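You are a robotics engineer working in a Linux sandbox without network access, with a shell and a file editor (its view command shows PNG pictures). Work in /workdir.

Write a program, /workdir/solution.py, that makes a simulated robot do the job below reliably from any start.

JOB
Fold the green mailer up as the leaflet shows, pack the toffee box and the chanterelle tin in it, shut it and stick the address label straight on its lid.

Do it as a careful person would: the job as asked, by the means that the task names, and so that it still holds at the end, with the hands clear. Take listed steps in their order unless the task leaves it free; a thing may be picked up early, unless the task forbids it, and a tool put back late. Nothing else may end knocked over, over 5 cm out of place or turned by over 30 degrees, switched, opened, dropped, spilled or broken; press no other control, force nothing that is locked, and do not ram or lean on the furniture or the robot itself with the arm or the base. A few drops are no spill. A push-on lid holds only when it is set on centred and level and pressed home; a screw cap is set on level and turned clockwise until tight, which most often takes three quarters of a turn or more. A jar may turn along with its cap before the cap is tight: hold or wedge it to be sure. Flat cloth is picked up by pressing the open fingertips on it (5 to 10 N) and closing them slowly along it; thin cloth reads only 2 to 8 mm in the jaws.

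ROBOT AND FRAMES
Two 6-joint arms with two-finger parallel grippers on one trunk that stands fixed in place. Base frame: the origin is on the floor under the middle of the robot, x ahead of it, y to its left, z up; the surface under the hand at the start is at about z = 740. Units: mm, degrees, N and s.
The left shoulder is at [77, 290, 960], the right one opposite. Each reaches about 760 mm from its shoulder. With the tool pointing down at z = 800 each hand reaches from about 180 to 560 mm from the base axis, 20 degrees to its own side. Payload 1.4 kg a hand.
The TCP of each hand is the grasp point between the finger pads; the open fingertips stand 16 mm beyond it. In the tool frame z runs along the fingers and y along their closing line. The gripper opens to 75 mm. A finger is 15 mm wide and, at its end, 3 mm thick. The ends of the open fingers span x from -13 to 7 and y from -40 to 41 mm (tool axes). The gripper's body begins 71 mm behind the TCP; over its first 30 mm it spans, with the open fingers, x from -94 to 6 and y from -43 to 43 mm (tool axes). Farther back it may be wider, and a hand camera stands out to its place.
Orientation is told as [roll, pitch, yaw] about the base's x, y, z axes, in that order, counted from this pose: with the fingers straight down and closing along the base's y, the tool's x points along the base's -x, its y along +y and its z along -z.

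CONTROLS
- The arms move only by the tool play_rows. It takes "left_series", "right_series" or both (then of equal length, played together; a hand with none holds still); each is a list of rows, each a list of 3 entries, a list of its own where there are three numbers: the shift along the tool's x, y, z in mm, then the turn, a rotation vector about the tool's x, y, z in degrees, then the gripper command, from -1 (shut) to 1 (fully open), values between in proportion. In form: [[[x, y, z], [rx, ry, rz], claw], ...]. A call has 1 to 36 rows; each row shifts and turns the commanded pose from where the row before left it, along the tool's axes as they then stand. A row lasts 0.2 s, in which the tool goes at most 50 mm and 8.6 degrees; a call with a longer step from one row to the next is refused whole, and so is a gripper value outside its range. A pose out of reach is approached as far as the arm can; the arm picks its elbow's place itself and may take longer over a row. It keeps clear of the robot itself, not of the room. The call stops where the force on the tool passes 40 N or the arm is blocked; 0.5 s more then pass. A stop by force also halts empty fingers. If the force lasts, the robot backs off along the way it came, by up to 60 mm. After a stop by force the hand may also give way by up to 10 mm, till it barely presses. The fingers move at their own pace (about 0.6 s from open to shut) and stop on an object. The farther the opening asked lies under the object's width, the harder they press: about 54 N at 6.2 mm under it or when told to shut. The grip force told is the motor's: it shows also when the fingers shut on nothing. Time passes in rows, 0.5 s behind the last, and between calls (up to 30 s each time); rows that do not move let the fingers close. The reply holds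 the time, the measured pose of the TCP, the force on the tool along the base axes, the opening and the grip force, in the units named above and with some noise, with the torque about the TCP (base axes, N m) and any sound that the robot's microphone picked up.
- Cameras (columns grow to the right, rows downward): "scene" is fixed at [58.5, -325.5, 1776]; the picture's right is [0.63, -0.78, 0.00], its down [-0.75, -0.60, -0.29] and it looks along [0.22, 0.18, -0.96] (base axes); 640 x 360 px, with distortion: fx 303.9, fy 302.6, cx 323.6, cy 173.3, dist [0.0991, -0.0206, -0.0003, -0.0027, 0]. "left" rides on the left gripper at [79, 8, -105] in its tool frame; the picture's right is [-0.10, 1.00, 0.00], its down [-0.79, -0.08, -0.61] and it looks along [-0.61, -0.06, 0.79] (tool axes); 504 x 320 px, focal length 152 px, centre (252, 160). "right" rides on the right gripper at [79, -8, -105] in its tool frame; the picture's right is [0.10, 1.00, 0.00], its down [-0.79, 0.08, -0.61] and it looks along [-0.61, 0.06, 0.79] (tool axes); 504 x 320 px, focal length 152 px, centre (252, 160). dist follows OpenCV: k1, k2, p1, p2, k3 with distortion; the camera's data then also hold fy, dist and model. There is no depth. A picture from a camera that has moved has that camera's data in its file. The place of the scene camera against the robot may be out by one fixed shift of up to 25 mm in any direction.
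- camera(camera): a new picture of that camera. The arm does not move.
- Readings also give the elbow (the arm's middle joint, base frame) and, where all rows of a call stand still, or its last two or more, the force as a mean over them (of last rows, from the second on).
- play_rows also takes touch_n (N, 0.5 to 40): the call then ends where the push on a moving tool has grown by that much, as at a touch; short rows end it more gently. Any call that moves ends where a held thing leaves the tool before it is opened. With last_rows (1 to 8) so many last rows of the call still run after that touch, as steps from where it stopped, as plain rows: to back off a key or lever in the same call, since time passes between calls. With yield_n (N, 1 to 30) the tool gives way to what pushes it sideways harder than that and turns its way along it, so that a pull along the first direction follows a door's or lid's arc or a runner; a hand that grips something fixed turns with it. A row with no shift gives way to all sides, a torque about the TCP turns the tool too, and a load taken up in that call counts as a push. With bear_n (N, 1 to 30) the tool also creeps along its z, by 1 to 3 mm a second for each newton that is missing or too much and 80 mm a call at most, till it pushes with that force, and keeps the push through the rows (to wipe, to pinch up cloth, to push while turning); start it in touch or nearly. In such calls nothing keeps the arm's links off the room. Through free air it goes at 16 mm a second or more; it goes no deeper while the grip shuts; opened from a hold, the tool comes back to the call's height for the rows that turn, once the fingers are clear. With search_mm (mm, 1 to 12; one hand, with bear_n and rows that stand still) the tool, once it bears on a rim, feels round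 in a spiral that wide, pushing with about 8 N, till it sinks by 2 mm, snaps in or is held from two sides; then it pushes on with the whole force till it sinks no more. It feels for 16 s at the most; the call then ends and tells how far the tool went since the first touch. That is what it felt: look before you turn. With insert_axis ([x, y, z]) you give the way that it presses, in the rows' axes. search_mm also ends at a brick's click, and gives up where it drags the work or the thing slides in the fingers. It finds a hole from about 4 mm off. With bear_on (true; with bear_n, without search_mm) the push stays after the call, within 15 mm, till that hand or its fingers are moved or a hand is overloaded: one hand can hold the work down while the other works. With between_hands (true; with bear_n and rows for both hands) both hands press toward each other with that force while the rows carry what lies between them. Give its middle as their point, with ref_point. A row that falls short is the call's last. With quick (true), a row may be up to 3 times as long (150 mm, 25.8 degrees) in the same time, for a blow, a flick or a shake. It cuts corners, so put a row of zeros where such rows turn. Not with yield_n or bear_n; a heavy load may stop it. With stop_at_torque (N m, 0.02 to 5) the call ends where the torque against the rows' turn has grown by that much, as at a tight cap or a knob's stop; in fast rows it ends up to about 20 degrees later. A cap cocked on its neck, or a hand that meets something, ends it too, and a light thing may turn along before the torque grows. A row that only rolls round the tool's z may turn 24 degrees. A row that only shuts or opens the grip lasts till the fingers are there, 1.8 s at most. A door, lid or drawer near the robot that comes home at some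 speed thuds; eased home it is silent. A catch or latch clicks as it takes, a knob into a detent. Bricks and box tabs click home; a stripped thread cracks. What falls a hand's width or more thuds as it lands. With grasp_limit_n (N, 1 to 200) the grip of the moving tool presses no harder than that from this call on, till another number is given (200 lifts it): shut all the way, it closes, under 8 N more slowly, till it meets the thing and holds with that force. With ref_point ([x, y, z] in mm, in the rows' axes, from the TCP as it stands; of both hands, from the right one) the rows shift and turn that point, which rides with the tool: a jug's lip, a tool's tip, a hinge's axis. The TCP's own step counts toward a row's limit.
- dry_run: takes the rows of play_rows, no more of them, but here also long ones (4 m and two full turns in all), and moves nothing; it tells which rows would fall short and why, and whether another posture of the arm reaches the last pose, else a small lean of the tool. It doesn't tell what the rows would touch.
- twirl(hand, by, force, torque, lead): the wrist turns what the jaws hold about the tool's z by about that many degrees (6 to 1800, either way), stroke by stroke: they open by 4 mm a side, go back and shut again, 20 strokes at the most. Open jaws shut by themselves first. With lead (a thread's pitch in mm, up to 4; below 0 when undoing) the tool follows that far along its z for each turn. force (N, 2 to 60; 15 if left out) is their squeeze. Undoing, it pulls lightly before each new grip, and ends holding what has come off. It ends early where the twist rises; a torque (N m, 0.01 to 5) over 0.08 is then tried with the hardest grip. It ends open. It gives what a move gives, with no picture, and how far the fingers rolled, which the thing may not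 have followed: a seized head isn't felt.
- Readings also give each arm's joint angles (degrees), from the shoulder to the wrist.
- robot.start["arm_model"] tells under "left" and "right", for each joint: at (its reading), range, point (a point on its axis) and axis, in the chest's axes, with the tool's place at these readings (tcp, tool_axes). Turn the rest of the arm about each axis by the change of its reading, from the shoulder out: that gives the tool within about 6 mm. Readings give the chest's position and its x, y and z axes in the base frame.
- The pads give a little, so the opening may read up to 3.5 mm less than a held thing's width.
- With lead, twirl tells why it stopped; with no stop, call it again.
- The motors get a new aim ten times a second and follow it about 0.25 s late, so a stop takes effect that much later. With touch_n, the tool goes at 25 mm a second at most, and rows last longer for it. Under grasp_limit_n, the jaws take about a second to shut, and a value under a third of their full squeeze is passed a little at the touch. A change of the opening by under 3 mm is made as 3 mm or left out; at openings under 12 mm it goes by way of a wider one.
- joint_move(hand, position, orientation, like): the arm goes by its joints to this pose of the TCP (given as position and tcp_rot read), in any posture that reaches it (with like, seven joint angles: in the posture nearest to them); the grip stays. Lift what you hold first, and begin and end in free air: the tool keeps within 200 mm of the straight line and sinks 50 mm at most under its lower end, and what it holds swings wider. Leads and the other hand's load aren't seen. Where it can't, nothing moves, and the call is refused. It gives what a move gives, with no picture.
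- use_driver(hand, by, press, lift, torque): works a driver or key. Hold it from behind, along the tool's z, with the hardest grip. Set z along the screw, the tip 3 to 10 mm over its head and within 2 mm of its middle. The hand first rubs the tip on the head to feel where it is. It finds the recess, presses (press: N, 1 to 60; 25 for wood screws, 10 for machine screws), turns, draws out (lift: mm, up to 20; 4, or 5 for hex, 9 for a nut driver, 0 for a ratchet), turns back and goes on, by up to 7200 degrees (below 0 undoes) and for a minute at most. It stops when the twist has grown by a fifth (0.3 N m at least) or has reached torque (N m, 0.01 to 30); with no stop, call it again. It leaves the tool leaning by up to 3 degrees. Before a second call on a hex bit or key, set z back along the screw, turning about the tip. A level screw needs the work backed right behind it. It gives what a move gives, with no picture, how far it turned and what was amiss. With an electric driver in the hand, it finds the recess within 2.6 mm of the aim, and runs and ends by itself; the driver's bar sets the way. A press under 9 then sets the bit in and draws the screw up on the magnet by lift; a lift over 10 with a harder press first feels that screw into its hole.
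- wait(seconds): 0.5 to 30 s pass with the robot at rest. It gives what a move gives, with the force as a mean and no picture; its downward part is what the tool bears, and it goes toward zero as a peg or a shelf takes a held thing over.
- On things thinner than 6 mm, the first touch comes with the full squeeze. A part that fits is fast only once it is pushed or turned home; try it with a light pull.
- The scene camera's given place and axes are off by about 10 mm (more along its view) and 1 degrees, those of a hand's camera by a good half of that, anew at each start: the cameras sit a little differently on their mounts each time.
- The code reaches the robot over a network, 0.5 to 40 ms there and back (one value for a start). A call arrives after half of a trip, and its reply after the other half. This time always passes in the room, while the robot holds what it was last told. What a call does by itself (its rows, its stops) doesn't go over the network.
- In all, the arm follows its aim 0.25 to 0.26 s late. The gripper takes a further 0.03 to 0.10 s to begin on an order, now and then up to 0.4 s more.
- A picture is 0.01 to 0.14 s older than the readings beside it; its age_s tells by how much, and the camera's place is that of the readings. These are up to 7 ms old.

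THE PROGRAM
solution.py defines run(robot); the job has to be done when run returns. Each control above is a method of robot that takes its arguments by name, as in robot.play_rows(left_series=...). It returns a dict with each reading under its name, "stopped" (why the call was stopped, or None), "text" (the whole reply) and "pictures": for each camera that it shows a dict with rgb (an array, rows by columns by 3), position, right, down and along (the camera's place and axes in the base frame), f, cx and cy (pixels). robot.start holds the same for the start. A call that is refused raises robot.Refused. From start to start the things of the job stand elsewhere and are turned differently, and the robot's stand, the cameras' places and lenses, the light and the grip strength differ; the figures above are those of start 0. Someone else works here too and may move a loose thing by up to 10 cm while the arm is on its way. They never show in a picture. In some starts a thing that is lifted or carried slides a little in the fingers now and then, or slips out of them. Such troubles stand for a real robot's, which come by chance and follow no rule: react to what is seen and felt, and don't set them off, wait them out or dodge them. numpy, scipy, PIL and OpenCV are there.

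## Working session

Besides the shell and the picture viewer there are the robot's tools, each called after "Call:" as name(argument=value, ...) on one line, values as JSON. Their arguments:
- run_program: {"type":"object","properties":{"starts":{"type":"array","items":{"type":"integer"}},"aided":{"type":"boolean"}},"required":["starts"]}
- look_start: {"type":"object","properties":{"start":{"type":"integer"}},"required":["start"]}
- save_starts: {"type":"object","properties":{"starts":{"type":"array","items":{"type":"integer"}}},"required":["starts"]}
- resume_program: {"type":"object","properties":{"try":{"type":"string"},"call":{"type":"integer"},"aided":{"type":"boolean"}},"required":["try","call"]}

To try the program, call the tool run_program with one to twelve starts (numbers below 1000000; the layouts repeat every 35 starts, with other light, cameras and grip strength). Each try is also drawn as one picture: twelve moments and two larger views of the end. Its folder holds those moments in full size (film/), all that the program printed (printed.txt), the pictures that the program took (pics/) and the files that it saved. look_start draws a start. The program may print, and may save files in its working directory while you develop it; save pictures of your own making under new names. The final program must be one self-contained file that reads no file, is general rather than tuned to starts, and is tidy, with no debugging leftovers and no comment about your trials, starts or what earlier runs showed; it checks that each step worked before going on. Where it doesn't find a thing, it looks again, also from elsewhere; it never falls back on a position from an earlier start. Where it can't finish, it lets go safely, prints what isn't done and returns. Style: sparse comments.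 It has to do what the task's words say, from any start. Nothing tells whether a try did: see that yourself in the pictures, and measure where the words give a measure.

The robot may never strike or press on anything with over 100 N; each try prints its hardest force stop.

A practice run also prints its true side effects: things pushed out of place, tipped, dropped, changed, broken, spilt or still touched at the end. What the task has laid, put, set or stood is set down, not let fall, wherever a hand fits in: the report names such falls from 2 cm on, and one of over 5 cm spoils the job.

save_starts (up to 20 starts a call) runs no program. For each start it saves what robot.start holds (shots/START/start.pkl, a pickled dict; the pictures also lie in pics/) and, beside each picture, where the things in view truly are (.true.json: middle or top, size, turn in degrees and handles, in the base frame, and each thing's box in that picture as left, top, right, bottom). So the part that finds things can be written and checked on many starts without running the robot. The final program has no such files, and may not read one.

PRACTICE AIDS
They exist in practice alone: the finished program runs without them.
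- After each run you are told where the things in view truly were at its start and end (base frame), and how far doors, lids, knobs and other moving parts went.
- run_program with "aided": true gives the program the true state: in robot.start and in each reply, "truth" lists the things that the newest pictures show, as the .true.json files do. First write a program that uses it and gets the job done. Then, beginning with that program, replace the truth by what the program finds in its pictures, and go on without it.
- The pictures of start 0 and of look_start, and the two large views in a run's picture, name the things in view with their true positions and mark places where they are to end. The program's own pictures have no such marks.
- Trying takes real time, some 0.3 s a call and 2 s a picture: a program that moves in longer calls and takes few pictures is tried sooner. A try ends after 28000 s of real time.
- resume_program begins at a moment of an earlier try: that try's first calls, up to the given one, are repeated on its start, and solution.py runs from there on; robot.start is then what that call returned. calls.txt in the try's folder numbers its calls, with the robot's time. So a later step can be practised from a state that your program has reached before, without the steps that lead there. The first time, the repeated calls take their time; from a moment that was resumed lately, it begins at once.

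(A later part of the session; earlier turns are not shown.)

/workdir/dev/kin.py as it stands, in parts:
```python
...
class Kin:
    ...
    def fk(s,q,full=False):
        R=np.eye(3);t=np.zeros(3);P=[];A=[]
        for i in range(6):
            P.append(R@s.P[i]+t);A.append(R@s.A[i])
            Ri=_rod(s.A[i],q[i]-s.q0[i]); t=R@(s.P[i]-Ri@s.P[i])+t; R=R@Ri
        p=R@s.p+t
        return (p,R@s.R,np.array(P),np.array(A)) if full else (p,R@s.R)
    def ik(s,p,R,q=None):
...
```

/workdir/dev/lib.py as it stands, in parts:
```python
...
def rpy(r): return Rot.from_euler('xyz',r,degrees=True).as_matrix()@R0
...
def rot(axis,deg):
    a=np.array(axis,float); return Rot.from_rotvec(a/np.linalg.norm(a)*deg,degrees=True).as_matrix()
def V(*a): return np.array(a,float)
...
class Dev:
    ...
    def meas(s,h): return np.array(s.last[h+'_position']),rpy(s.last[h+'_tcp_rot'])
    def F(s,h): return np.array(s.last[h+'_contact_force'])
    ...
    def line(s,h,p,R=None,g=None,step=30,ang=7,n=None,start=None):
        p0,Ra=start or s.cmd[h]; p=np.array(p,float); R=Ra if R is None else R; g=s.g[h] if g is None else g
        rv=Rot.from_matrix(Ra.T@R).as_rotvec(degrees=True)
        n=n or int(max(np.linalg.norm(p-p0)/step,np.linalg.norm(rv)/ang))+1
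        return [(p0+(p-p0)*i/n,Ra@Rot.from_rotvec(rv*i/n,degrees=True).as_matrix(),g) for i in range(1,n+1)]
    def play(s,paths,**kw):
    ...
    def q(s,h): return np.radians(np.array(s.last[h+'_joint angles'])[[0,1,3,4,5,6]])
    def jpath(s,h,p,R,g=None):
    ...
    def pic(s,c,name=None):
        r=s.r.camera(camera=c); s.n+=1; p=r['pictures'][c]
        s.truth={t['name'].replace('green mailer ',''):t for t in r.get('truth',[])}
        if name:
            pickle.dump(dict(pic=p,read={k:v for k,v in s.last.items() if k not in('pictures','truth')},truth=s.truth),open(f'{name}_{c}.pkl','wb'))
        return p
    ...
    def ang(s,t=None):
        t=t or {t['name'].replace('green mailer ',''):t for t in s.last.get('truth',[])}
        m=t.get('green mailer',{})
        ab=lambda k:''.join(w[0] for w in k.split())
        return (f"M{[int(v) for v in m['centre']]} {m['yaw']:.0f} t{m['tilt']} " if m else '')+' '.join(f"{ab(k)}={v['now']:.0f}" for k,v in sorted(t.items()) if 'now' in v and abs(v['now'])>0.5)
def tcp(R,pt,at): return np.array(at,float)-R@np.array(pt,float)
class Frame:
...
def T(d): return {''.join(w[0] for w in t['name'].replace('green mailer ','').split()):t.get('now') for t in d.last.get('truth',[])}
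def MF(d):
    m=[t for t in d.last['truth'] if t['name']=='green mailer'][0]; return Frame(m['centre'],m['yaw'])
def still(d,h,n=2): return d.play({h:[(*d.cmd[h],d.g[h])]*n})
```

```bash
cd /workdir; cat >> dev/lib.py <<'E'
STIFF=np.array([400,360,300,14,14,11.])
TIP=V(1.5,0,16)
def W(d,h,at,R,F=(0,0,0),g=-1,pt=TIP):
    p=np.array(at,float)-R@pt; F=np.array(F,float)
    if F.any():
        k=d.kin[h]; q,m,j=k.ik(p,R,d.q(h)); p0,R0_,P,A=k.fk(q,True)
        p1,R1=k.fk(q+np.cross(A,(at-P)/1000)@F/STIFF); p,R=p+p1-p0,R1@R0_.T@R
    return p,R,g
def chain(d,h,ws,step=30,ang=7):
    out=[];s=d.cmd[h]
    for w in ws: out+=d.line(h,*w,step=step,ang=ang,start=s); s=w[:2]
    return out
def mv(d,h,*ws,step=30,ang=7,**kw): return d.play({h:chain(d,h,ws,step,ang)},**kw)
def tipM(d,h,M,pt=TIP):
    p,R=d.meas(h); return M.R.T@(p+R@pt-M.c)
def st(d,h,M,tag=''):
    p,R=d.meas(h); z=M.R.T@R[:,2]
    print(f'[{d.n}]',tag,h[0],'tip',tipM(d,h,M),'lean',np.degrees([np.arctan2(z[0],-z[2]),np.arctan2(z[1],-z[2])]).round(),'F',(M.R.T@d.F(h)).round(),d.ang())
def sind(a): return np.sin(np.radians(a))
def cosd(a): return np.cos(np.radians(a))
E
cat > solution.py <<'E'
exec(open('/workdir/dev/lib.py').read())
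def run(robot):
    d=Dev(robot); M=Frame((448,16),-179.4); h='left'; k='right'
    O=lambda a: M.R@rot([0,1,0],-a)@rpy([0,0,90])   # a>0: tip leads toward the lid
    H=lambda z,F=0,N=0:W(d,k,M.P(0,-25,z),O(-42),M.R@V(-N,0,-F))
    P=lambda x,z,a,N=0,Z=0:W(d,h,M.P(x,-25,z),O(a),M.R@V(N,0,Z))
    d.play({h:d.jpath(h,*P(-135,30,-5)),k:d.jpath(k,*H(40))})
    mv(d,k,H(8));mv(d,k,H(3,5),H(3,25,3),step=8); st(d,k,M); d.pic('scene')
    still(d,k);M=MF(d)
    mv(d,h,P(-126,-1,-5),P(-119.5,-1,-5,3),P(-119.5,-1,-5,14),step=10); st(d,h,M)
    for th in (5,10,15,20,24,28,32):
        mv(d,h,P(-58.5-61*cosd(th),61*sind(th)+2,-max(5,th-2),14)); st(d,h,M,th)
    mv(d,h,P(-58.5-61*cosd(th),61*sind(th),-th,0),P(-140,20,0)); st(d,h,M,'off')
    mv(d,k,H(3,20,0))
    mv(d,h,P(-135,15,35),P(-125,2,35),P(-112,3,35),step=15); st(d,h,M,'under')
    for th in (45,70,90,110,130):
        a0=T(d)['fw']
        A=lambda t,N:P(-56.5-52*cosd(t)-4*sind(t),52*sind(t)-4*cosd(t),35,N*sind(t),N*cosd(t))
        mv(d,h,*[A(t,4) for t in np.arange(a0,th+1,(th-a0)/4)],step=15); st(d,h,M,th)
        mv(d,h,A(th-15,2),A(th-30,0),A(th-40,0),step=15); st(d,h,M,'back')
    d.pic('scene','b');d.pic(h,'b')
    robot.wait(seconds=20); still(d,h); st(d,h,M,'wait')
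E
```

```text
(no output)
```

Call:
run_program(starts=[10], aided=true)

```text
start 10: the program ran to its end; ended at 55 s after 30 calls; force stops 0; side effects: parcel is still touched; parcel front is still touched; picture: runs/026_start10/film.png
truly, at the start (base frame, mm): green mailer middle [448.0, 16.0, 741.0], turned -179.0 degrees; toffee box middle [595.0, 214.0, 749.0], turned -37.0 degrees; green mailer inside top [448.0, 12.0, 743.0], turned -179.0 degrees; chanterelle tin middle [458.0, 313.0, 749.0], turned -46.0 degrees; address label middle [569.0, -438.0, 815.0], turned -77.0 degrees; green mailer right back ear middle [334.0, -70.0, 741.0], turned to 0.0 degrees (shut 90.0, open 0.0); green mailer right lid wing middle [345.0, -158.0, 741.0], turned to 0.0 degrees (shut 90.0, open 0.0); green mailer right outer wall middle [324.0, 15.0, 741.0], turned to -0.0 degrees (shut 90.0, open 0.0); green mailer right wall top middle [290.0, 15.0, 741.0], turned to -0.0 degrees (shut 90.0, open 0.0); green mailer right inner wall middle [256.0, 14.0, 741.0], turned to -0.0 degrees (shut 90.0, open 0.0); green mailer back wall middle [448.0, -71.0, 741.0], turned to -0.0 degrees (shut 90.0, open 0.0); green mailer lid middle [449.0, -156.0, 741.0], turned to -0.0 degrees (shut 90.0, open 0.0); green mailer right front ear middle [332.0, 101.0, 741.0], turned to -0.0 degrees (shut 90.0, open 0.0); green mailer tuck flap middle [450.0, -238.0, 741.0], turned to -0.0 degrees (shut 90.0, open 0.0); green mailer front wall middle [447.0, 103.0, 741.0], turned to 0.0 degrees (shut 90.0, open 0.0); green mailer left lid wing middle [554.0, -156.0, 741.0], turned to 0.0 degrees (shut 90.0, open 0.0)
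truly, at the end (base frame, mm): green mailer middle [448.0, 17.0, 741.0], turned -179.0 degrees; toffee box middle [595.0, 214.0, 749.0], turned -37.0 degrees; green mailer inside top [448.0, 13.0, 743.0], turned -179.0 degrees; chanterelle tin middle [458.0, 313.0, 749.0], turned -46.0 degrees; address label middle [569.0, -438.0, 815.0], turned -77.0 degrees; green mailer front wall middle [447.0, 76.0, 772.0], turned to 85.3 degrees (shut 90.0, open 0.0); green mailer back wall middle [448.0, -70.0, 741.0], turned to 0.0 degrees (shut 90.0, open 0.0); green mailer right front ear middle [332.0, 75.0, 771.0], turned to 0.0 degrees (shut 90.0, open 0.0); green mailer right outer wall middle [324.0, 16.0, 741.0], turned to 0.0 degrees (shut 90.0, open 0.0); green mailer right back ear middle [334.0, -70.0, 742.0], turned to 0.0 degrees (shut 90.0, open 0.0); green mailer right wall top middle [290.0, 15.0, 742.0], turned to -0.0 degrees (shut 90.0, open 0.0); green mailer left front ear middle [562.0, 77.0, 771.0], turned to 0.0 degrees (shut 90.0, open 0.0); green mailer left outer wall middle [572.0, 18.0, 741.0], turned to 0.0 degrees (shut 90.0, open 0.0); green mailer left back ear middle [563.0, -68.0, 742.0], turned to 0.0 degrees (shut 90.0, open 0.0); green mailer lid middle [449.0, -156.0, 742.0], turned to -0.0 degrees (shut 90.0, open 0.0); green mailer right inner wall middle [256.0, 15.0, 742.0], turned to -0.0 degrees (shut 90.0, open 0.0)
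truly, parts that move: green mailer right back ear turns from 90 (shut) to 0 (open) degrees: 0 at the start, 0 to 0 on the way, 0 at the end; green mailer right lid wing turns from 90 (shut) to 0 (open) degrees: 0 at the start, 0 to 0 on the way, 0 at the end; green mailer right outer wall turns from 90 (shut) to 0 (open) degrees: -0 at the start, -0 to -0 on the way, 0 at the end; green mailer right wall top turns from 90 (shut) to 0 (open) degrees: -0 at the start, -0 to -0 on the way, -0 at the end; green mailer right inner wall turns from 90 (shut) to 0 (open) degrees: -0 at the start, -0 to -0 on the way, -0 at the end; green mailer back wall turns from 90 (shut) to 0 (open) degrees: -0 at the start, -0 to -0 on the way, 0 at the end; green mailer lid turns from 90 (shut) to 0 (open) degrees: -0 at the start, -0 to -0 on the way, -0 at the end; green mailer right front ear turns from 90 (shut) to 0 (open) degrees: -0 at the start, -0 to -0 on the way, 0 at the end
[3]  r tip [  1.  -29.6   1.8] lean [-42.  -1.] F [ 4. -0. 27.] M[448, 17, 741] -179 t0 
[6]  l tip [-114.7  -25.2    0.3] lean [-4. -0.] F [-13.  -3.   3.] M[448, 17, 741] -179 t0 
[7] 5 l tip [-115.   -24.5    5.3] lean [-4. -0.] F [-11.  -2.  -2.] M[448, 17, 741] -179 t0 fw=4
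[8] 10 l tip [-114.1  -25.    12.2] lean [-6. -0.] F [-15.  -7.   0.] M[448, 17, 741] -179 t0 fw=11
[9] 15 l tip [-113.3  -25.1   17.4] lean [-11.  -0.] F [-14.  -5.   0.] M[448, 17, 741] -179 t0 fw=15
[10] 20 l tip [-111.8  -25.5   22.9] lean [-16.  -0.] F [-17.  -8.   0.] M[448, 17, 741] -179 t0 fw=20
[11] 24 l tip [-110.1  -25.4   27.2] lean [-20.  -0.] F [-15.  -6.   1.] M[448, 17, 741] -179 t0 fw=24
[12] 28 l tip [-109.   -25.5   30.9] lean [-25.  -0.] F [-16.  -7.   2.] M[448, 17, 741] -179 t0 fw=27
[13] 32 l tip [-106.8  -25.5   35.3] lean [-29.  -1.] F [-12.  -1.   3.] M[448, 17, 741] -179 t0 fw=32
[14] off l tip [-142.6  -26.1   20. ] lean [-0. -0.] F [ 2.  6. -2.] M[448, 17, 741] -179 t0 fw=10
[16] under l tip [-114.5  -26.     2.7] lean [34.  0.] F [-3. -4.  2.] M[448, 17, 741] -179 t0 fw=9
[17] 45 l tip [-102.1  -26.1   32.1] lean [34. -0.] F [-6.  5. -3.] M[448, 17, 741] -179 t0 fw=38
[18] back l tip [-112.5  -25.8   -0.5] lean [33. -0.] F [-1. -2.  2.] M[448, 17, 741] -179 t0 fw=10
[19] 70 l tip [-78.2 -25.3  47.4] lean [35. -1.] F [-4. -4. -2.] M[448, 17, 741] -179 t0 fw=66
[20] back l tip [-105.9  -25.4   23.9] lean [34. -0.] F [-0.  0.  0.] M[448, 17, 741] -179 t0 fw=33
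[21] 90 l tip [-63.5 -25.6  50.6] lean [35.  0.] F [-5. -5. -2.] M[448, 17, 741] -179 t0 fw=82
[22] back l tip [-95.5 -24.9  36.6] lean [34.  0.] F [-1.  5. -2.] M[448, 17, 741] -179 t0 fw=48
[23] 110 l tip [-43.8 -25.8  49.7] lean [35. -0.] F [-4. -3.  2.] M[448, 17, 741] -179 t0 fw=104
[24] back l tip [-79.8 -25.1  46.2] lean [34.  0.] F [-0.  0. -0.] M[448, 17, 741] -179 t0 fw=66
[25] 130 l tip [-27.6 -25.1  42.5] lean [35.  0.] F [-4. -2.  3.] M[448, 17, 741] -179 t0 fw=124
[26] back l tip [-62.  -24.5  50.5] lean [34.  0.] F [ 1.  3. -2.] M[448, 17, 741] -179 t0 fw=86
[29] wait l tip [-62.2 -24.7  50.7] lean [34.  0.] F [-0.  2. -1.] M[448, 17, 741] -179 t0 fw=85
```

```bash
cd /workdir
python3 - <<'E'
s=open('/workdir/solution.py').read()
i=s.index("    for th in (45,70")
s=s[:i]+'''    A=lambda t,N:P(-56.5-52*cosd(t)-4*sind(t),52*sind(t)-4*cosd(t),35,N*sind(t),N*cosd(t))
    for th,w in ((130,0),(130,0),(130,20),(145,0),(160,0)):
        a0=T(d)['fw']
        mv(d,h,*[A(t,4) for t in np.linspace(a0,th,7)],step=15); st(d,h,M,th)
        if w: robot.wait(seconds=w); still(d,h); st(d,h,M,'held')
        mv(d,h,A(th-15,2),A(th-30,0),A(th-45,0),A(th-70,0),step=15); st(d,h,M,'back')
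    d.pic('scene','b');d.pic(h,'b')
    for i in range(3): robot.wait(seconds=30); still(d,h); st(d,h,M,'wait')
'''
s=s.replace("; st(d,h,M,th)\n    mv(d,h,P(-58.5-61*cosd(th),61*sind(th),-th,0)","\n    mv(d,h,P(-58.5-61*cosd(th),61*sind(th),-th,0)")
open('/workdir/solution.py','w').write(s)
E
```

```text
(no output)
```

Call:
run_program(starts=[10], aided=true)

```text
start 10: the program ran to its end; ended at 161 s after 36 calls; force stops 0; side effects: parcel is still touched; picture: runs/027_start10/film.png
truly, at the start (base frame, mm): green mailer middle [448.0, 16.0, 741.0], turned -179.0 degrees; toffee box middle [595.0, 214.0, 749.0], turned -37.0 degrees; green mailer inside top [448.0, 12.0, 743.0], turned -179.0 degrees; chanterelle tin middle [458.0, 313.0, 749.0], turned -46.0 degrees; address label middle [569.0, -438.0, 815.0], turned -77.0 degrees; green mailer right back ear middle [334.0, -70.0, 741.0], turned to 0.0 degrees (shut 90.0, open 0.0); green mailer right lid wing middle [345.0, -158.0, 741.0], turned to 0.0 degrees (shut 90.0, open 0.0); green mailer right outer wall middle [324.0, 15.0, 741.0], turned to -0.0 degrees (shut 90.0, open 0.0); green mailer right wall top middle [290.0, 15.0, 741.0], turned to -0.0 degrees (shut 90.0, open 0.0); green mailer right inner wall middle [256.0, 14.0, 741.0], turned to -0.0 degrees (shut 90.0, open 0.0); green mailer back wall middle [448.0, -71.0, 741.0], turned to -0.0 degrees (shut 90.0, open 0.0); green mailer lid middle [449.0, -156.0, 741.0], turned to -0.0 degrees (shut 90.0, open 0.0); green mailer right front ear middle [332.0, 101.0, 741.0], turned to -0.0 degrees (shut 90.0, open 0.0); green mailer tuck flap middle [450.0, -238.0, 741.0], turned to -0.0 degrees (shut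 90.0, open 0.0); green mailer front wall middle [447.0, 103.0, 741.0], turned to 0.0 degrees (shut 90.0, open 0.0); green mailer left lid wing middle [554.0, -156.0, 741.0], turned to 0.0 degrees (shut 90.0, open 0.0)
truly, at the end (base frame, mm): green mailer middle [448.0, 18.0, 741.0], turned -179.0 degrees; toffee box middle [595.0, 214.0, 749.0], turned -37.0 degrees; green mailer inside top [448.0, 14.0, 743.0], turned -179.0 degrees; chanterelle tin middle [458.0, 313.0, 749.0], turned -46.0 degrees; address label middle [569.0, -438.0, 815.0], turned -77.0 degrees; green mailer front wall middle [447.0, 104.0, 741.0], turned to 0.0 degrees (shut 90.0, open 0.0); green mailer back wall middle [448.0, -70.0, 741.0], turned to 0.0 degrees (shut 90.0, open 0.0); green mailer right outer wall middle [324.0, 16.0, 742.0], turned to 0.0 degrees (shut 90.0, open 0.0); green mailer right front ear middle [332.0, 102.0, 742.0], turned to 0.0 degrees (shut 90.0, open 0.0); green mailer right back ear middle [334.0, -69.0, 742.0], turned to 0.0 degrees (shut 90.0, open 0.0); green mailer right wall top middle [290.0, 16.0, 742.0], turned to -0.0 degrees (shut 90.0, open 0.0); green mailer left outer wall middle [572.0, 19.0, 741.0], turned to 0.0 degrees (shut 90.0, open 0.0); green mailer left front ear middle [562.0, 104.0, 742.0], turned to 0.0 degrees (shut 90.0, open 0.0); green mailer left back ear middle [563.0, -67.0, 742.0], turned to 0.0 degrees (shut 90.0, open 0.0); green mailer lid middle [449.0, -155.0, 742.0], turned to -0.0 degrees (shut 90.0, open 0.0); green mailer right inner wall middle [257.0, 16.0, 742.0], turned to -0.0 degrees (shut 90.0, open 0.0)
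truly, parts that move: green mailer right back ear turns from 90 (shut) to 0 (open) degrees: 0 at the start, 0 to 0 on the way, 0 at the end; green mailer right lid wing turns from 90 (shut) to 0 (open) degrees: 0 at the start, 0 to 0 on the way, 0 at the end; green mailer right outer wall turns from 90 (shut) to 0 (open) degrees: -0 at the start, -0 to -0 on the way, 0 at the end; green mailer right wall top turns from 90 (shut) to 0 (open) degrees: -0 at the start, -0 to -0 on the way, -0 at the end; green mailer right inner wall turns from 90 (shut) to 0 (open) degrees: -0 at the start, -0 to -0 on the way, -0 at the end; green mailer back wall turns from 90 (shut) to 0 (open) degrees: -0 at the start, -0 to -0 on the way, 0 at the end; green mailer lid turns from 90 (shut) to 0 (open) degrees: -0 at the start, -0 to -0 on the way, -0 at the end; green mailer right front ear turns from 90 (shut) to 0 (open) degrees: -0 at the start, -0 to -0 on the way, 0 at the end
[3]  r tip [  0.8 -29.8   1.5] lean [-42.  -1.] F [ 4.  1. 25.] M[448, 17, 741] -179 t0 
[6]  l tip [-115.1  -25.2    0.6] lean [-4. -0.] F [-10.   3.   3.] M[448, 17, 741] -179 t0 
[14] off l tip [-141.9  -26.    19.5] lean [-0. -0.] F [ 2.  5. -3.] M[448, 17, 741] -179 t0 
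[16] under l tip [-113.1  -26.4    3.7] lean [35. -0.] F [-1. -3.  1.] M[448, 17, 741] -179 t0 
[17] 130 l tip [-23.3 -25.   43. ] lean [36.  0.] F [ 0.  2. -0.] M[448, 17, 741] -179 t0 
[18] back l tip [-86.8 -24.6  43.7] lean [35.  0.] F [1. 1. 0.] M[448, 17, 741] -179 t0 
[19] 130 l tip [-24.4 -25.6  42.4] lean [36.  0.] F [-1. -3.  1.] M[448, 17, 741] -179 t0 
[20] back l tip [-86.9 -24.6  44.1] lean [35.  0.] F [ 0. -3.  1.] M[448, 17, 741] -179 t0 
[21] 130 l tip [-23.7 -24.8  44.1] lean [36.  0.] F [-1. -2.  2.] M[448, 17, 741] -179 t0 
[22] held l tip [-23.5 -24.5  43.6] lean [36.  0.] F [-1. -0.  0.] M[448, 17, 741] -179 t0 
[23] back l tip [-86.  -23.7  42. ] lean [35.  0.] F [ 0. -3.  1.] M[448, 17, 741] -179 t0 
[24] 145 l tip [-15.7 -23.7  31.3] lean [35.  0.] F [-2. -4.  1.] M[448, 17, 741] -179 t0 
[25] back l tip [-74.1 -23.7  48.1] lean [35.  0.] F [ 1.  1. -1.] M[448, 17, 741] -179 t0 
[26] 160 l tip [-13.  -24.5  18.2] lean [34.  0.] F [-0. -3.  0.] M[448, 17, 741] -179 t0 
[27] back l tip [-60.6 -25.4  50.3] lean [35.  0.] F [ 1. -1. -1.] M[448, 17, 741] -179 t0 
[30] wait l tip [-60.8 -26.   50.8] lean [35.  0.] F [ 1.  0. -1.] M[448, 17, 741] -179 t0 
[31] wait l tip [-60.7 -25.4  51.4] lean [35.  0.] F [0. 1. 0.] M[448, 17, 741] -179 t0 
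[32] wait l tip [-60.7 -25.4  51.6] lean [35.  0.] F [ 0. -1. -0.] M[448, 18, 741] -179 t0
```

```bash
cd /workdir; cat > /tmp/lg.py <<'E'
exec(open('/workdir/dev/lib.py').read())
import sys,glob
M=Frame((448,17),-179.4)
for run in sys.argv[1:]:
  for i,r in enumerate(pickle.load(open(glob.glob(f'/workdir/runs/{run}_*/log.pk')[0],'rb'))[4:12]):
    h='left';p,R=np.array(r[h+'_position']),rpy(r[h+'_tcp_rot']);z=M.R.T@R[:,2]
    print(run,i,M.R.T@(p+R@TIP-M.c),np.degrees(np.arctan2(z[0],-z[2])).round(1),M.R.T@r[h+'_contact_force'])
E
python3 /tmp/lg.py 026 027
```

```text
026 0 [-114.6  -26.     0.3] -3.6 [-13.   -3.6   3.4]
026 1 [-114.8  -25.3    5.3] -3.6 [-10.8  -2.4  -2.3]
026 2 [-113.9  -25.8   12.2] -6.2 [-14.8  -7.    0.5]
026 3 [-113.1  -25.9   17.4] -11.4 [-14.3  -5.6   0.2]
026 4 [-111.6  -26.2   22.9] -16.5 [-16.8  -7.7   0.5]
026 5 [-109.9  -26.2   27.2] -20.4 [-14.5  -6.    0.7]
026 6 [-108.8  -26.3   30.9] -24.9 [-15.8  -7.    2.4]
026 7 [-106.6  -26.3   35.3] -28.7 [-11.8  -1.1   3.4]
027 0 [-114.9  -26.     0.6] -3.8 [-10.    2.8   3.1]
027 1 [-115.2  -25.4    4.8] -3.8 [-11.   -2.9  -2.3]
027 2 [-114.1  -25.9   12.2] -6.2 [-16.   -7.3   1. ]
027 3 [-74.6 -14.3  15.3] -2.9 [-3.3 -5.2  0.8]
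027 4 [-67.6 -12.6  16.7] -6.3 [ 2.1  4.  -1.1]
027 5 [-67.  -14.2  17.7] -10.3 [-1.5 -3.9  0.9]
027 6 [-66.3 -14.4  17.6] -14.5 [-5.7 -7.5  1.2]
027 7 [-64.5 -15.4  19.6] -19.0 [-4.  -5.4  0.2]
```

```bash
cd /workdir; cat > solution.py <<'E'
exec(open('/workdir/dev/lib.py').read())
def run(robot):
    d=Dev(robot); M=Frame((448,16),-179.4); h='left'; k='right'; d.lax=1
    O=lambda a: M.R@rot([0,1,0],-a)@rpy([0,0,90])   # a>0: tip leads toward the lid
    H=lambda z,F=0,N=0:W(d,k,M.P(5,-35,z),O(-45),M.R@V(-N,0,-F))
    P=lambda x,z,a,N=0,Z=0:W(d,h,M.P(x,-35,z),O(a),M.R@V(N,0,Z))
    d.play({h:d.jpath(h,*P(-135,30,-5)),k:d.jpath(k,*H(40))})
    mv(d,k,H(8));mv(d,k,H(3,5),H(3,25,3),step=8); st(d,k,M); d.pic('scene')
    still(d,k)
    for N in (8,14):
      for a in (-3,-9,-15,-21,-27):
        for Z in (0,-5):
          out=[]
          for rep in range(2):
            M=MF(d)
            mv(d,h,P(-135,25,a),P(-124,4,a),P(-124,0,a,0,Z),P(-119.5,0,a,3,Z),P(-119.5,0,a,N,Z),step=12); z0=tipM(d,h,M)[2]
            A=lambda th,N=N:P(-58.5-61*cosd(th),61*sind(th)+2,min(a,a+10-th),N)
            mv(d,h,*[A(t) for t in (3,6,9,12,15,18)]); f=T(d)['fw']; z=tipM(d,h,M)[2]
            out.append(f'z0 {z0:.1f} fw {f:4.1f} dz {z-61*sind(f):4.1f}')
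            if f>5: mv(d,h,A(9),A(0),A(0,0),P(-135,10,a))
            else: mv(d,h,P(-120,25,a))
          print(N,a,Z,out,T(d)['fw'])
E
```

```text
(no output)
```

Call:
run_program(starts=[10], aided=true)

```text
start 10: the program ran to its end; ended at 244 s after 125 calls; force stops 0; side effects: parcel is still touched; picture: runs/028_start10/film.png
truly, at the start (base frame, mm): green mailer middle [448.0, 16.0, 741.0], turned -179.0 degrees; toffee box middle [595.0, 214.0, 749.0], turned -37.0 degrees; green mailer inside top [448.0, 12.0, 743.0], turned -179.0 degrees; chanterelle tin middle [458.0, 313.0, 749.0], turned -46.0 degrees; address label middle [569.0, -438.0, 815.0], turned -77.0 degrees; green mailer right back ear middle [334.0, -70.0, 741.0], turned to 0.0 degrees (shut 90.0, open 0.0); green mailer right lid wing middle [345.0, -158.0, 741.0], turned to 0.0 degrees (shut 90.0, open 0.0); green mailer right outer wall middle [324.0, 15.0, 741.0], turned to -0.0 degrees (shut 90.0, open 0.0); green mailer right wall top middle [290.0, 15.0, 741.0], turned to -0.0 degrees (shut 90.0, open 0.0); green mailer right inner wall middle [256.0, 14.0, 741.0], turned to -0.0 degrees (shut 90.0, open 0.0); green mailer back wall middle [448.0, -71.0, 741.0], turned to -0.0 degrees (shut 90.0, open 0.0); green mailer lid middle [449.0, -156.0, 741.0], turned to -0.0 degrees (shut 90.0, open 0.0); green mailer right front ear middle [332.0, 101.0, 741.0], turned to -0.0 degrees (shut 90.0, open 0.0); green mailer tuck flap middle [450.0, -238.0, 741.0], turned to -0.0 degrees (shut 90.0, open 0.0); green mailer front wall middle [447.0, 103.0, 741.0], turned to 0.0 degrees (shut 90.0, open 0.0); green mailer left lid wing middle [554.0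, -156.0, 741.0], turned to 0.0 degrees (shut 90.0, open 0.0)
truly, at the end (base frame, mm): green mailer middle [447.0, 16.0, 741.0], turned -179.0 degrees; toffee box middle [595.0, 214.0, 749.0], turned -37.0 degrees; green mailer inside top [448.0, 12.0, 743.0], turned -179.0 degrees; chanterelle tin middle [458.0, 313.0, 749.0], turned -46.0 degrees; address label middle [569.0, -438.0, 815.0], turned -77.0 degrees; green mailer front wall middle [446.0, 103.0, 748.0], turned to 11.9 degrees (shut 90.0, open 0.0); green mailer back wall middle [449.0, -71.0, 742.0], turned to 0.0 degrees (shut 90.0, open 0.0); green mailer right front ear middle [331.0, 100.0, 748.0], turned to 0.1 degrees (shut 90.0, open 0.0); green mailer right outer wall middle [323.0, 15.0, 742.0], turned to 0.1 degrees (shut 90.0, open 0.0); green mailer right back ear middle [334.0, -71.0, 742.0], turned to 0.0 degrees (shut 90.0, open 0.0); green mailer right wall top middle [290.0, 14.0, 742.0], turned to -0.0 degrees (shut 90.0, open 0.0); green mailer left front ear middle [561.0, 103.0, 748.0], turned to 0.4 degrees (shut 90.0, open 0.0); green mailer lid middle [450.0, -156.0, 742.0], turned to -0.0 degrees (shut 90.0, open 0.0); green mailer left outer wall middle [571.0, 18.0, 742.0], turned to 0.1 degrees (shut 90.0, open 0.0); green mailer right inner wall middle [256.0, 13.0, 742.0], turned to -0.0 degrees (shut 90.0, open 0.0); green mailer left back ear middle [564.0, -67.0, 742.0], turned to 0.0 degrees (shut 90.0, open 0.0)
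truly, parts that move: green mailer right back ear turns from 90 (shut) to 0 (open) degrees: 0 at the start, 0 to 0 on the way, 0 at the end; green mailer right lid wing turns from 90 (shut) to 0 (open) degrees: 0 at the start, 0 to 0 on the way, 0 at the end; green mailer right outer wall turns from 90 (shut) to 0 (open) degrees: -0 at the start, -0 to 0.1 on the way, 0.1 at the end; green mailer right wall top turns from 90 (shut) to 0 (open) degrees: -0 at the start, -0 to -0 on the way, -0 at the end; green mailer right inner wall turns from 90 (shut) to 0 (open) degrees: -0 at the start, -0 to -0 on the way, -0 at the end; green mailer back wall turns from 90 (shut) to 0 (open) degrees: -0 at the start, -0 to 0.1 on the way, 0 at the end; green mailer lid turns from 90 (shut) to 0 (open) degrees: -0 at the start, -0.1 to -0 on the way, -0 at the end; green mailer right front ear turns from 90 (shut) to 0 (open) degrees: -0 at the start, -0 to 0.1 on the way, 0.1 at the end
[3]  r tip [  6.4 -39.7   1.5] lean [-45.  -1.] F [ 3.  1. 26.] M[448, 17, 741] -179 t0 
8 -3 0 ['z0 0.3 fw  0.0 dz 19.2', 'z0 2.0 fw  0.9 dz 19.8'] 0.9
8 -3 -5 ['z0 0.0 fw  0.0 dz 19.2', 'z0 0.4 fw  0.0 dz 19.5'] 0.0
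8 -9 0 ['z0 1.4 fw 18.6 dz  2.4', 'z0 0.8 fw 21.5 dz -1.5'] 5.4
8 -9 -5 ['z0 0.6 fw 23.8 dz -3.5', 'z0 0.3 fw 25.8 dz -6.2'] 9.1
8 -15 0 ['z0 1.4 fw 22.6 dz -2.7', 'z0 1.6 fw 26.0 dz -4.5'] 9.1
8 -15 -5 ['z0 1.0 fw 26.0 dz -6.4', 'z0 1.2 fw 25.9 dz -5.3'] 9.3
8 -21 0 ['z0 2.6 fw 22.9 dz -1.0', 'z0 2.4 fw 24.3 dz -3.0'] 7.7
8 -21 -5 ['z0 1.5 fw 23.9 dz -3.7', 'z0 1.7 fw 25.0 dz -3.6'] 9.3
8 -27 0 ['z0 2.5 fw 23.0 dz -0.8', 'z0 2.7 fw  8.5 dz  5.7'] 7.0
8 -27 -5 ['z0 2.5 fw  7.9 dz  8.1', 'z0 2.0 fw 20.7 dz  0.4'] 5.8
14 -3 0 ['z0 1.0 fw 26.1 dz -4.5', 'z0 2.8 fw 29.2 dz -7.6'] 11.0
14 -3 -5 ['z0 0.2 fw 33.5 dz -10.3', 'z0 0.2 fw 34.3 dz -12.4'] 13.9
14 -9 0 ['z0 2.7 fw 33.3 dz -10.3', 'z0 0.5 fw 34.3 dz -11.1'] 14.9
14 -9 -5 ['z0 0.3 fw 33.9 dz -11.8', 'z0 0.6 fw 38.3 dz -14.0'] 16.4
14 -15 0 ['z0 2.1 fw 32.0 dz -9.1', 'z0 3.2 fw 35.7 dz -12.5'] 16.6
14 -15 -5 ['z0 0.7 fw 36.2 dz -11.4', 'z0 0.8 fw 34.7 dz -11.0'] 16.8
14 -21 0 ['z0 4.1 fw 35.2 dz -9.9', 'z0 3.7 fw 34.6 dz -9.3'] 15.0
14 -21 -5 ['z0 1.5 fw 33.5 dz -8.5', 'z0 1.8 fw 31.2 dz -6.2'] 13.3
14 -27 0 ['z0 5.2 fw 27.6 dz -1.9', 'z0 4.1 fw 29.4 dz -4.2'] 11.8
14 -27 -5 ['z0 2.4 fw 27.1 dz -2.9', 'z0 1.9 fw 28.2 dz -3.7'] 11.9
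```

```bash
cd /workdir; cat > solution.py <<'E'
exec(open('/workdir/dev/lib.py').read())
def run(robot):
    d=Dev(robot); M=Frame((448,16),-179.4); h='left'; k='right'
    O=lambda a: M.R@rot([0,1,0],-a)@rpy([0,0,90])   # a>0: tip leads toward the lid
    H=lambda z,F=0,N=0:W(d,k,M.P(5,-35,z),O(-45),M.R@V(-N,0,-F))
    P=lambda x,z,a,N=0,Z=0:W(d,h,M.P(x,-35,z),O(a),M.R@V(N,0,Z))
    d.play({h:d.jpath(h,*P(-135,30,-5)),k:d.jpath(k,*H(40))})
    mv(d,k,H(8));mv(d,k,H(3,5),H(3,22,3),step=8); d.pic('scene')
    still(d,k); a=-12;Z=-5;N=11
    for rep in range(5):
        M=MF(d)
        mv(d,h,P(-135,25,a),P(-124,4,a),P(-124,0,a,0,Z),P(-119.5,0,a,3,Z),P(-119.5,0,a,N,Z),step=12)
        A=lambda th,N=N:P(-58.5-61*cosd(th),61*sind(th)+2,min(a,-2-th),N)
        mv(d,h,*[A(t) for t in range(3,29,3)]); st(d,h,M,'lift')
        if T(d)['fw']>20: mv(d,h,A(18,8),A(9,4),A(4,0),P(-135,10,a)); break
        mv(d,h,P(-120,25,a))
    mv(d,h,P(-135,15,35),P(-125,2,35),P(-112,2,35),step=15); st(d,h,M,'under')
    A=lambda t,N:P(-56.5-52*cosd(t)-4*sind(t),52*sind(t)-4*cosd(t),35,N*sind(t),N*cosd(t))
    for th,w in ((125,0),(125,0),(125,20),(140,0),(155,0)):
        a0=T(d)['fw']
        mv(d,h,*[A(t,4) for t in np.linspace(a0,th,7)],step=15); st(d,h,M,th)
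        if w: robot.wait(seconds=w); still(d,h); st(d,h,M,'held')
        mv(d,h,A(th-15,2),A(th-30,0),A(th-45,0),A(th-70,0),step=15); st(d,h,M,'back')
    d.pic('scene','b');d.pic(h,'b')
    for i in range(3): robot.wait(seconds=30); still(d,h); st(d,h,M,'wait')
E
```

```text
(no output)
```

Call:
run_program(starts=[10], aided=true)

```text
start 10: the program ran to its end; ended at 151 s after 29 calls; force stops 0; side effects: parcel is still touched; parcel front is still touched; picture: runs/029_start10/film.png
truly, at the start (base frame, mm): green mailer middle [448.0, 16.0, 741.0], turned -179.0 degrees; toffee box middle [595.0, 214.0, 749.0], turned -37.0 degrees; green mailer inside top [448.0, 12.0, 743.0], turned -179.0 degrees; chanterelle tin middle [458.0, 313.0, 749.0], turned -46.0 degrees; address label middle [569.0, -438.0, 815.0], turned -77.0 degrees; green mailer right back ear middle [334.0, -70.0, 741.0], turned to 0.0 degrees (shut 90.0, open 0.0); green mailer right lid wing middle [345.0, -158.0, 741.0], turned to 0.0 degrees (shut 90.0, open 0.0); green mailer right outer wall middle [324.0, 15.0, 741.0], turned to -0.0 degrees (shut 90.0, open 0.0); green mailer right wall top middle [290.0, 15.0, 741.0], turned to -0.0 degrees (shut 90.0, open 0.0); green mailer right inner wall middle [256.0, 14.0, 741.0], turned to -0.0 degrees (shut 90.0, open 0.0); green mailer back wall middle [448.0, -71.0, 741.0], turned to -0.0 degrees (shut 90.0, open 0.0); green mailer lid middle [449.0, -156.0, 741.0], turned to -0.0 degrees (shut 90.0, open 0.0); green mailer right front ear middle [332.0, 101.0, 741.0], turned to -0.0 degrees (shut 90.0, open 0.0); green mailer tuck flap middle [450.0, -238.0, 741.0], turned to -0.0 degrees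 (shut 90.0, open 0.0); green mailer front wall middle [447.0, 103.0, 741.0], turned to 0.0 degrees (shut 90.0, open 0.0); green mailer left lid wing middle [554.0, -156.0, 741.0], turned to 0.0 degrees (shut 90.0, open 0.0)
truly, at the end (base frame, mm): green mailer middle [448.0, 18.0, 741.0], turned -180.0 degrees; toffee box middle [595.0, 214.0, 749.0], turned -37.0 degrees; green mailer inside top [448.0, 14.0, 743.0], turned -180.0 degrees; chanterelle tin middle [458.0, 313.0, 749.0], turned -46.0 degrees; address label middle [569.0, -438.0, 815.0], turned -77.0 degrees; green mailer front wall middle [447.0, 79.0, 771.0], turned to 81.9 degrees (shut 90.0, open 0.0); green mailer back wall middle [448.0, -69.0, 741.0], turned to 0.0 degrees (shut 90.0, open 0.0); green mailer right front ear middle [332.0, 79.0, 770.0], turned to -2.7 degrees (shut 90.0, open 0.0); green mailer right outer wall middle [324.0, 17.0, 742.0], turned to 0.0 degrees (shut 90.0, open 0.0); green mailer right back ear middle [333.0, -68.0, 742.0], turned to 0.0 degrees (shut 90.0, open 0.0); green mailer right wall top middle [290.0, 17.0, 742.0], turned to -0.0 degrees (shut 90.0, open 0.0); green mailer left front ear middle [562.0, 81.0, 770.0], turned to -2.7 degrees (shut 90.0, open 0.0); green mailer lid middle [449.0, -154.0, 742.0], turned to -0.0 degrees (shut 90.0, open 0.0); green mailer right inner wall middle [257.0, 17.0, 742.0], turned to -0.0 degrees (shut 90.0, open 0.0); green mailer left outer wall middle [572.0, 19.0, 741.0], turned to 0.0 degrees (shut 90.0, open 0.0); green mailer left back ear middle [563.0, -67.0, 742.0], turned to 0.0 degrees (shut 90.0, open 0.0)
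truly, parts that move: green mailer right back ear turns from 90 (shut) to 0 (open) degrees: 0 at the start, 0 to 0 on the way, 0 at the end; green mailer right lid wing turns from 90 (shut) to 0 (open) degrees: 0 at the start, 0 to 0 on the way, 0 at the end; green mailer right outer wall turns from 90 (shut) to 0 (open) degrees: -0 at the start, -0 to -0 on the way, 0 at the end; green mailer right wall top turns from 90 (shut) to 0 (open) degrees: -0 at the start, -0 to -0 on the way, -0 at the end; green mailer right inner wall turns from 90 (shut) to 0 (open) degrees: -0 at the start, -0 to -0 on the way, -0 at the end; green mailer back wall turns from 90 (shut) to 0 (open) degrees: -0 at the start, -0 to -0 on the way, 0 at the end; green mailer lid turns from 90 (shut) to 0 (open) degrees: -0 at the start, -0 to -0 on the way, -0 at the end; green mailer right front ear turns from 90 (shut) to 0 (open) degrees: -0 at the start, -13.2 to -0 on the way, -2.7 at the end
[7] lift l tip [-109.8  -35.1   30.1] lean [-28.   0.] F [-13.  -4.   1.] M[448, 18, 741] -180 t0 fw=26
[9] under l tip [-115.2  -35.2    2.5] lean [35. -0.] F [-3. -2.  2.] M[448, 18, 741] -180 t0 fw=6
[10] 125 l tip [-32.7 -34.7  42.8] lean [35. -0.] F [-4. -4.  3.] M[448, 18, 741] -180 t0 fw=118
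[11] back l tip [-89.  -34.9  39.7] lean [35.  0.] F [ 1. -1.  2.] M[448, 18, 741] -180 t0 fw=58
[12] 125 l tip [-29.7 -34.8  44.7] lean [35.  0.] F [-5. -4.  2.] M[448, 18, 741] -180 t0 fw=120
[13] back l tip [-88.6 -34.1  39.9] lean [35. -0.] F [ 0. -0.  1.] M[448, 18, 741] -180 t0 fw=61
[14] 125 l tip [-30.6 -35.   45.1] lean [35. -0.] F [-4. -5.  1.] M[448, 18, 741] -180 t0 fw=119
[15] held l tip [-30.2 -34.9  45.1] lean [35. -0.] F [-3. -1.  2.] M[448, 18, 741] -180 t0 fw=120
[16] back l tip [-90.2 -33.6  40.9] lean [35.  0.] F [ 0. -1.  1.] M[448, 18, 741] -180 t0 fw=70
[17] 140 l tip [-17.8 -33.8  38.5] lean [36.  0.] F [-2. -1.  3.] M[448, 18, 741] -180 t0 fw=134
[18] back l tip [-79.  -34.   47.1] lean [35.  0.] F [ 1.  3. -1.] M[448, 18, 741] -180 t0 fw=73 lfe=-1 rfe=-1
[19] 155 l tip [-12.  -35.2  31.8] lean [36. -0.] F [-7. -0. 11.] M[448, 18, 741] -180 t0 fw=142 lfe=-13 rfe=-13
[20] back l tip [-65.7 -34.6  50.2] lean [35. -0.] F [ 1.  4. -2.] M[448, 18, 741] -180 t0 fw=82 lfe=-3 rfe=-3
[23] wait l tip [-65.7 -34.7  50.5] lean [35. -0.] F [ 0.  1. -0.] M[448, 18, 741] -180 t0 fw=82 lfe=-3 rfe=-3
[24] wait l tip [-66.4 -34.4  50.9] lean [35. -0.] F [-0. -0.  0.] M[448, 18, 741] -180 t0 fw=82 lfe=-3 rfe=-3
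[25] wait l tip [-66.4 -34.4  51.1] lean [35. -0.] F [-0. -0. -1.] M[448, 18, 741] -180 t0 fw=82 lfe=-3 rfe=-3
```

```bash
cd /workdir; python3 - <<'E'
s=open('/workdir/solution.py').read()
i=s.index("    for th,w in")
s=s[:i]+'''    for th,w in ((65,0),(95,0),(125,0),(125,0),(125,0),(125,10),(125,30),(125,90),(138,0),(138,30),(138,90)):
        a0=T(d)['fw']
        mv(d,h,*[A(t,4) for t in np.linspace(a0,th,7)],step=15); f=[T(d)['fw']]
        while w>0: robot.wait(seconds=min(w,30)); w-=30
        still(d,h); f.append(T(d)['fw'])
        mv(d,h,A(th-15,2),*[A(t,0) for t in np.linspace(th-30,max(5,a0-8),4)],step=15); f.append(T(d)['fw'])
        robot.wait(seconds=10); still(d,h); f.append(T(d)['fw']); print(th,f,'finger',max(5,a0-8))
    for i in range(4): robot.wait(seconds=30); still(d,h); print(T(d)['fw'])
'''
open('/workdir/solution.py','w').write(s)
E
```

```text
(no output)
```

Call:
run_program(starts=[10], aided=true)

```text
start 10: the program ran to its end; ended at 575 s after 81 calls; force stops 0; side effects: parcel is still touched; picture: runs/030_start10/film.png
truly, at the start (base frame, mm): green mailer middle [448.0, 16.0, 741.0], turned -179.0 degrees; toffee box middle [595.0, 214.0, 749.0], turned -37.0 degrees; green mailer inside top [448.0, 12.0, 743.0], turned -179.0 degrees; chanterelle tin middle [458.0, 313.0, 749.0], turned -46.0 degrees; address label middle [569.0, -438.0, 815.0], turned -77.0 degrees; green mailer right back ear middle [334.0, -70.0, 741.0], turned to 0.0 degrees (shut 90.0, open 0.0); green mailer right lid wing middle [345.0, -158.0, 741.0], turned to 0.0 degrees (shut 90.0, open 0.0); green mailer right outer wall middle [324.0, 15.0, 741.0], turned to -0.0 degrees (shut 90.0, open 0.0); green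 mailer right wall top middle [290.0, 15.0, 741.0], turned to -0.0 degrees (shut 90.0, open 0.0); green mailer right inner wall middle [256.0, 14.0, 741.0], turned to -0.0 degrees (shut 90.0, open 0.0); green mailer back wall middle [448.0, -71.0, 741.0], turned to -0.0 degrees (shut 90.0, open 0.0); green mailer lid middle [449.0, -156.0, 741.0], turned to -0.0 degrees (shut 90.0, open 0.0); green mailer right front ear middle [332.0, 101.0, 741.0], turned to -0.0 degrees (shut 90.0, open 0.0); green mailer tuck flap middle [450.0, -238.0, 741.0], turned to -0.0 degrees (shut 90.0, open 0.0); green mailer front wall middle [447.0, 103.0, 741.0], turned to 0.0 degrees (shut 90.0, open 0.0); green mailer left lid wing middle [554.0, -156.0, 741.0], turned to 0.0 degrees (shut 90.0, open 0.0)
truly, at the end (base frame, mm): green mailer middle [447.0, 19.0, 741.0], turned -180.0 degrees; toffee box middle [595.0, 214.0, 749.0], turned -37.0 degrees; green mailer inside top [448.0, 15.0, 743.0], turned -180.0 degrees; chanterelle tin middle [458.0, 313.0, 749.0], turned -46.0 degrees; address label middle [569.0, -438.0, 815.0], turned -77.0 degrees; green mailer front wall middle [447.0, 81.0, 771.0], turned to 80.3 degrees (shut 90.0, open 0.0); green mailer back wall middle [448.0, -68.0, 741.0], turned to 0.0 degrees (shut 90.0, open 0.0); green mailer right front ear middle [332.0, 80.0, 770.0], turned to -1.2 degrees (shut 90.0, open 0.0); green mailer right outer wall middle [323.0, 18.0, 742.0], turned to 0.1 degrees (shut 90.0, open 0.0); green mailer right back ear middle [333.0, -67.0, 742.0], turned to 0.0 degrees (shut 90.0, open 0.0); green mailer right wall top middle [290.0, 18.0, 742.0], turned to -0.1 degrees (shut 90.0, open 0.0); green mailer left front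 ear middle [562.0, 82.0, 770.0], turned to -1.2 degrees (shut 90.0, open 0.0); green mailer lid middle [448.0, -154.0, 742.0], turned to -0.0 degrees (shut 90.0, open 0.0); green mailer right inner wall middle [256.0, 18.0, 741.0], turned to -0.1 degrees (shut 90.0, open 0.0); green mailer left outer wall middle [571.0, 20.0, 742.0], turned to 0.0 degrees (shut 90.0, open 0.0); green mailer left back ear middle [563.0, -66.0, 742.0], turned to 0.0 degrees (shut 90.0, open 0.0)
truly, parts that move: green mailer right back ear turns from 90 (shut) to 0 (open) degrees: 0 at the start, 0 to 0 on the way, 0 at the end; green mailer right lid wing turns from 90 (shut) to 0 (open) degrees: 0 at the start, 0 to 0 on the way, 0 at the end; green mailer right outer wall turns from 90 (shut) to 0 (open) degrees: -0 at the start, -0 to 0.1 on the way, 0.1 at the end; green mailer right wall top turns from 90 (shut) to 0 (open) degrees: -0 at the start, -0.1 to -0 on the way, -0.1 at the end; green mailer right inner wall turns from 90 (shut) to 0 (open) degrees: -0 at the start, -0.1 to -0 on the way, -0.1 at the end; green mailer back wall turns from 90 (shut) to 0 (open) degrees: -0 at the start, -0 to -0 on the way, 0 at the end; green mailer lid turns from 90 (shut) to 0 (open) degrees: -0 at the start, -0 to -0 on the way, -0 at the end; green mailer right front ear turns from 90 (shut) to 0 (open) degrees: -0 at the start, -1.6 to -0 on the way, -1.2 at the end
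[7] lift l tip [-111.1  -34.4   30.1] lean [-28.   0.] F [-4.  7. -1.] M[448, 17, 741] -179 t0 fw=25
[9] under l tip [-116.3  -35.5    2.3] lean [34.  0.] F [-3.  1.  3.] M[448, 17, 741] -179 t0 fw=6
65 [56.1, 59.4, 27.6, 27.6] finger 5
95 [88.4, 88.8, 44.6, 44.6] finger 19.6
125 [121.1, 121.2, 62.6, 62.6] finger 36.6
125 [121.7, 121.7, 66.4, 66.4] finger 54.6
125 [122.3, 122.4, 68.8, 68.8] finger 58.400000000000006
125 [123.6, 123.9, 73.1, 73.1] finger 60.8
125 [122.0, 122.8, 73.1, 73.1] finger 65.1
125 [122.7, 123.3, 73.1, 73.1] finger 65.1
138 [134.7, 134.8, 76.4, 76.3] finger 65.1
138 [134.1, 134.6, 79.9, 79.9] finger 68.3
138 [134.4, 135.2, 80.4, 80.4] finger 71.9
80.3
80.3
80.3
80.3
```

```bash
cd /workdir
cat > /tmp/ik.py <<'E'
exec(open('/workdir/dev/lib.py').read())
st_=pickle.load(open('/workdir/shots/28/start.pkl','rb')); k=Kin(st_,'right')
print(np.degrees(k.lim))
for yaw in (0,-30):
  print('lean dir yaw',yaw)
  for y,z in ((-260,10),(-240,90),(-200,150),(-150,190),(-100,210),(-100,150),(-70,100),(-50,50),(-10,35)):
    print(y,z,[ (lambda r:f'{r[1]:4.0f}/{r[2]}')(k.ik(tcp(R,TIP,V(420,y,740+z)),R)) for R in [rot([0,0,1],yaw)@rpy([a,0,-yaw]) for a in (20,35,50,65,80)]])
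E
python3 /tmp/ik.py
```

```text
[[-148.  173.]
 [ -88.  118.]
 [   2.  175.]
 [ -88.   88.]
 [   2.  178.]
 [-118.  118.]]
lean dir yaw 0
-260 10 ['  48/4', '  44/4', '  36/4', '  19/4', ' -16/4']
-240 90 ['  35/4', '  34/4', '  28/4', '  15/4', ' -14/4']
-200 150 ['  25/4', '  27/4', '  26/4', '  19/4', '  -7/4']
-150 190 ['  19/4', '  24/4', '  28/4', '  23/5', '   9/5']
-100 210 ['  15/4', '  24/4', '  33/4', '  23/5', '   8/5']
-100 150 ['  28/4', '  37/4', '  39/5', '  23/5', '   8/5']
-70 100 ['  38/4', '  49/4', '  40/5', '  24/5', '  10/5']
-50 50 ['  46/4', '  55/5', '  40/5', '  25/5', '  12/5']
-10 35 ['  47/4', '  57/5', '  42/5', '  28/5', '  16/5']
lean dir yaw -30
-260 10 ['  48/4', '  44/4', '  36/4', '  19/4', ' -16/4']
-240 90 ['  35/4', '  34/4', '  28/4', '  15/4', ' -14/4']
-200 150 ['  25/4', '  27/4', '  26/4', '  19/4', '  -7/4']
-150 190 ['  19/4', '  24/4', '  28/4', '  23/5', '   9/5']
-100 210 ['  15/4', '  24/4', '  33/4', '  23/5', '   8/5']
-100 150 ['  28/4', '  37/4', '  39/5', '  23/5', '   8/5']
-70 100 ['  38/4', '  49/4', '  40/5', '  24/5', '  10/5']
-50 50 ['  46/4', '  55/5', '  40/5', '  25/5', '  12/5']
-10 35 ['  47/4', '  57/5', '  42/5', '  28/5', '  16/5']
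```

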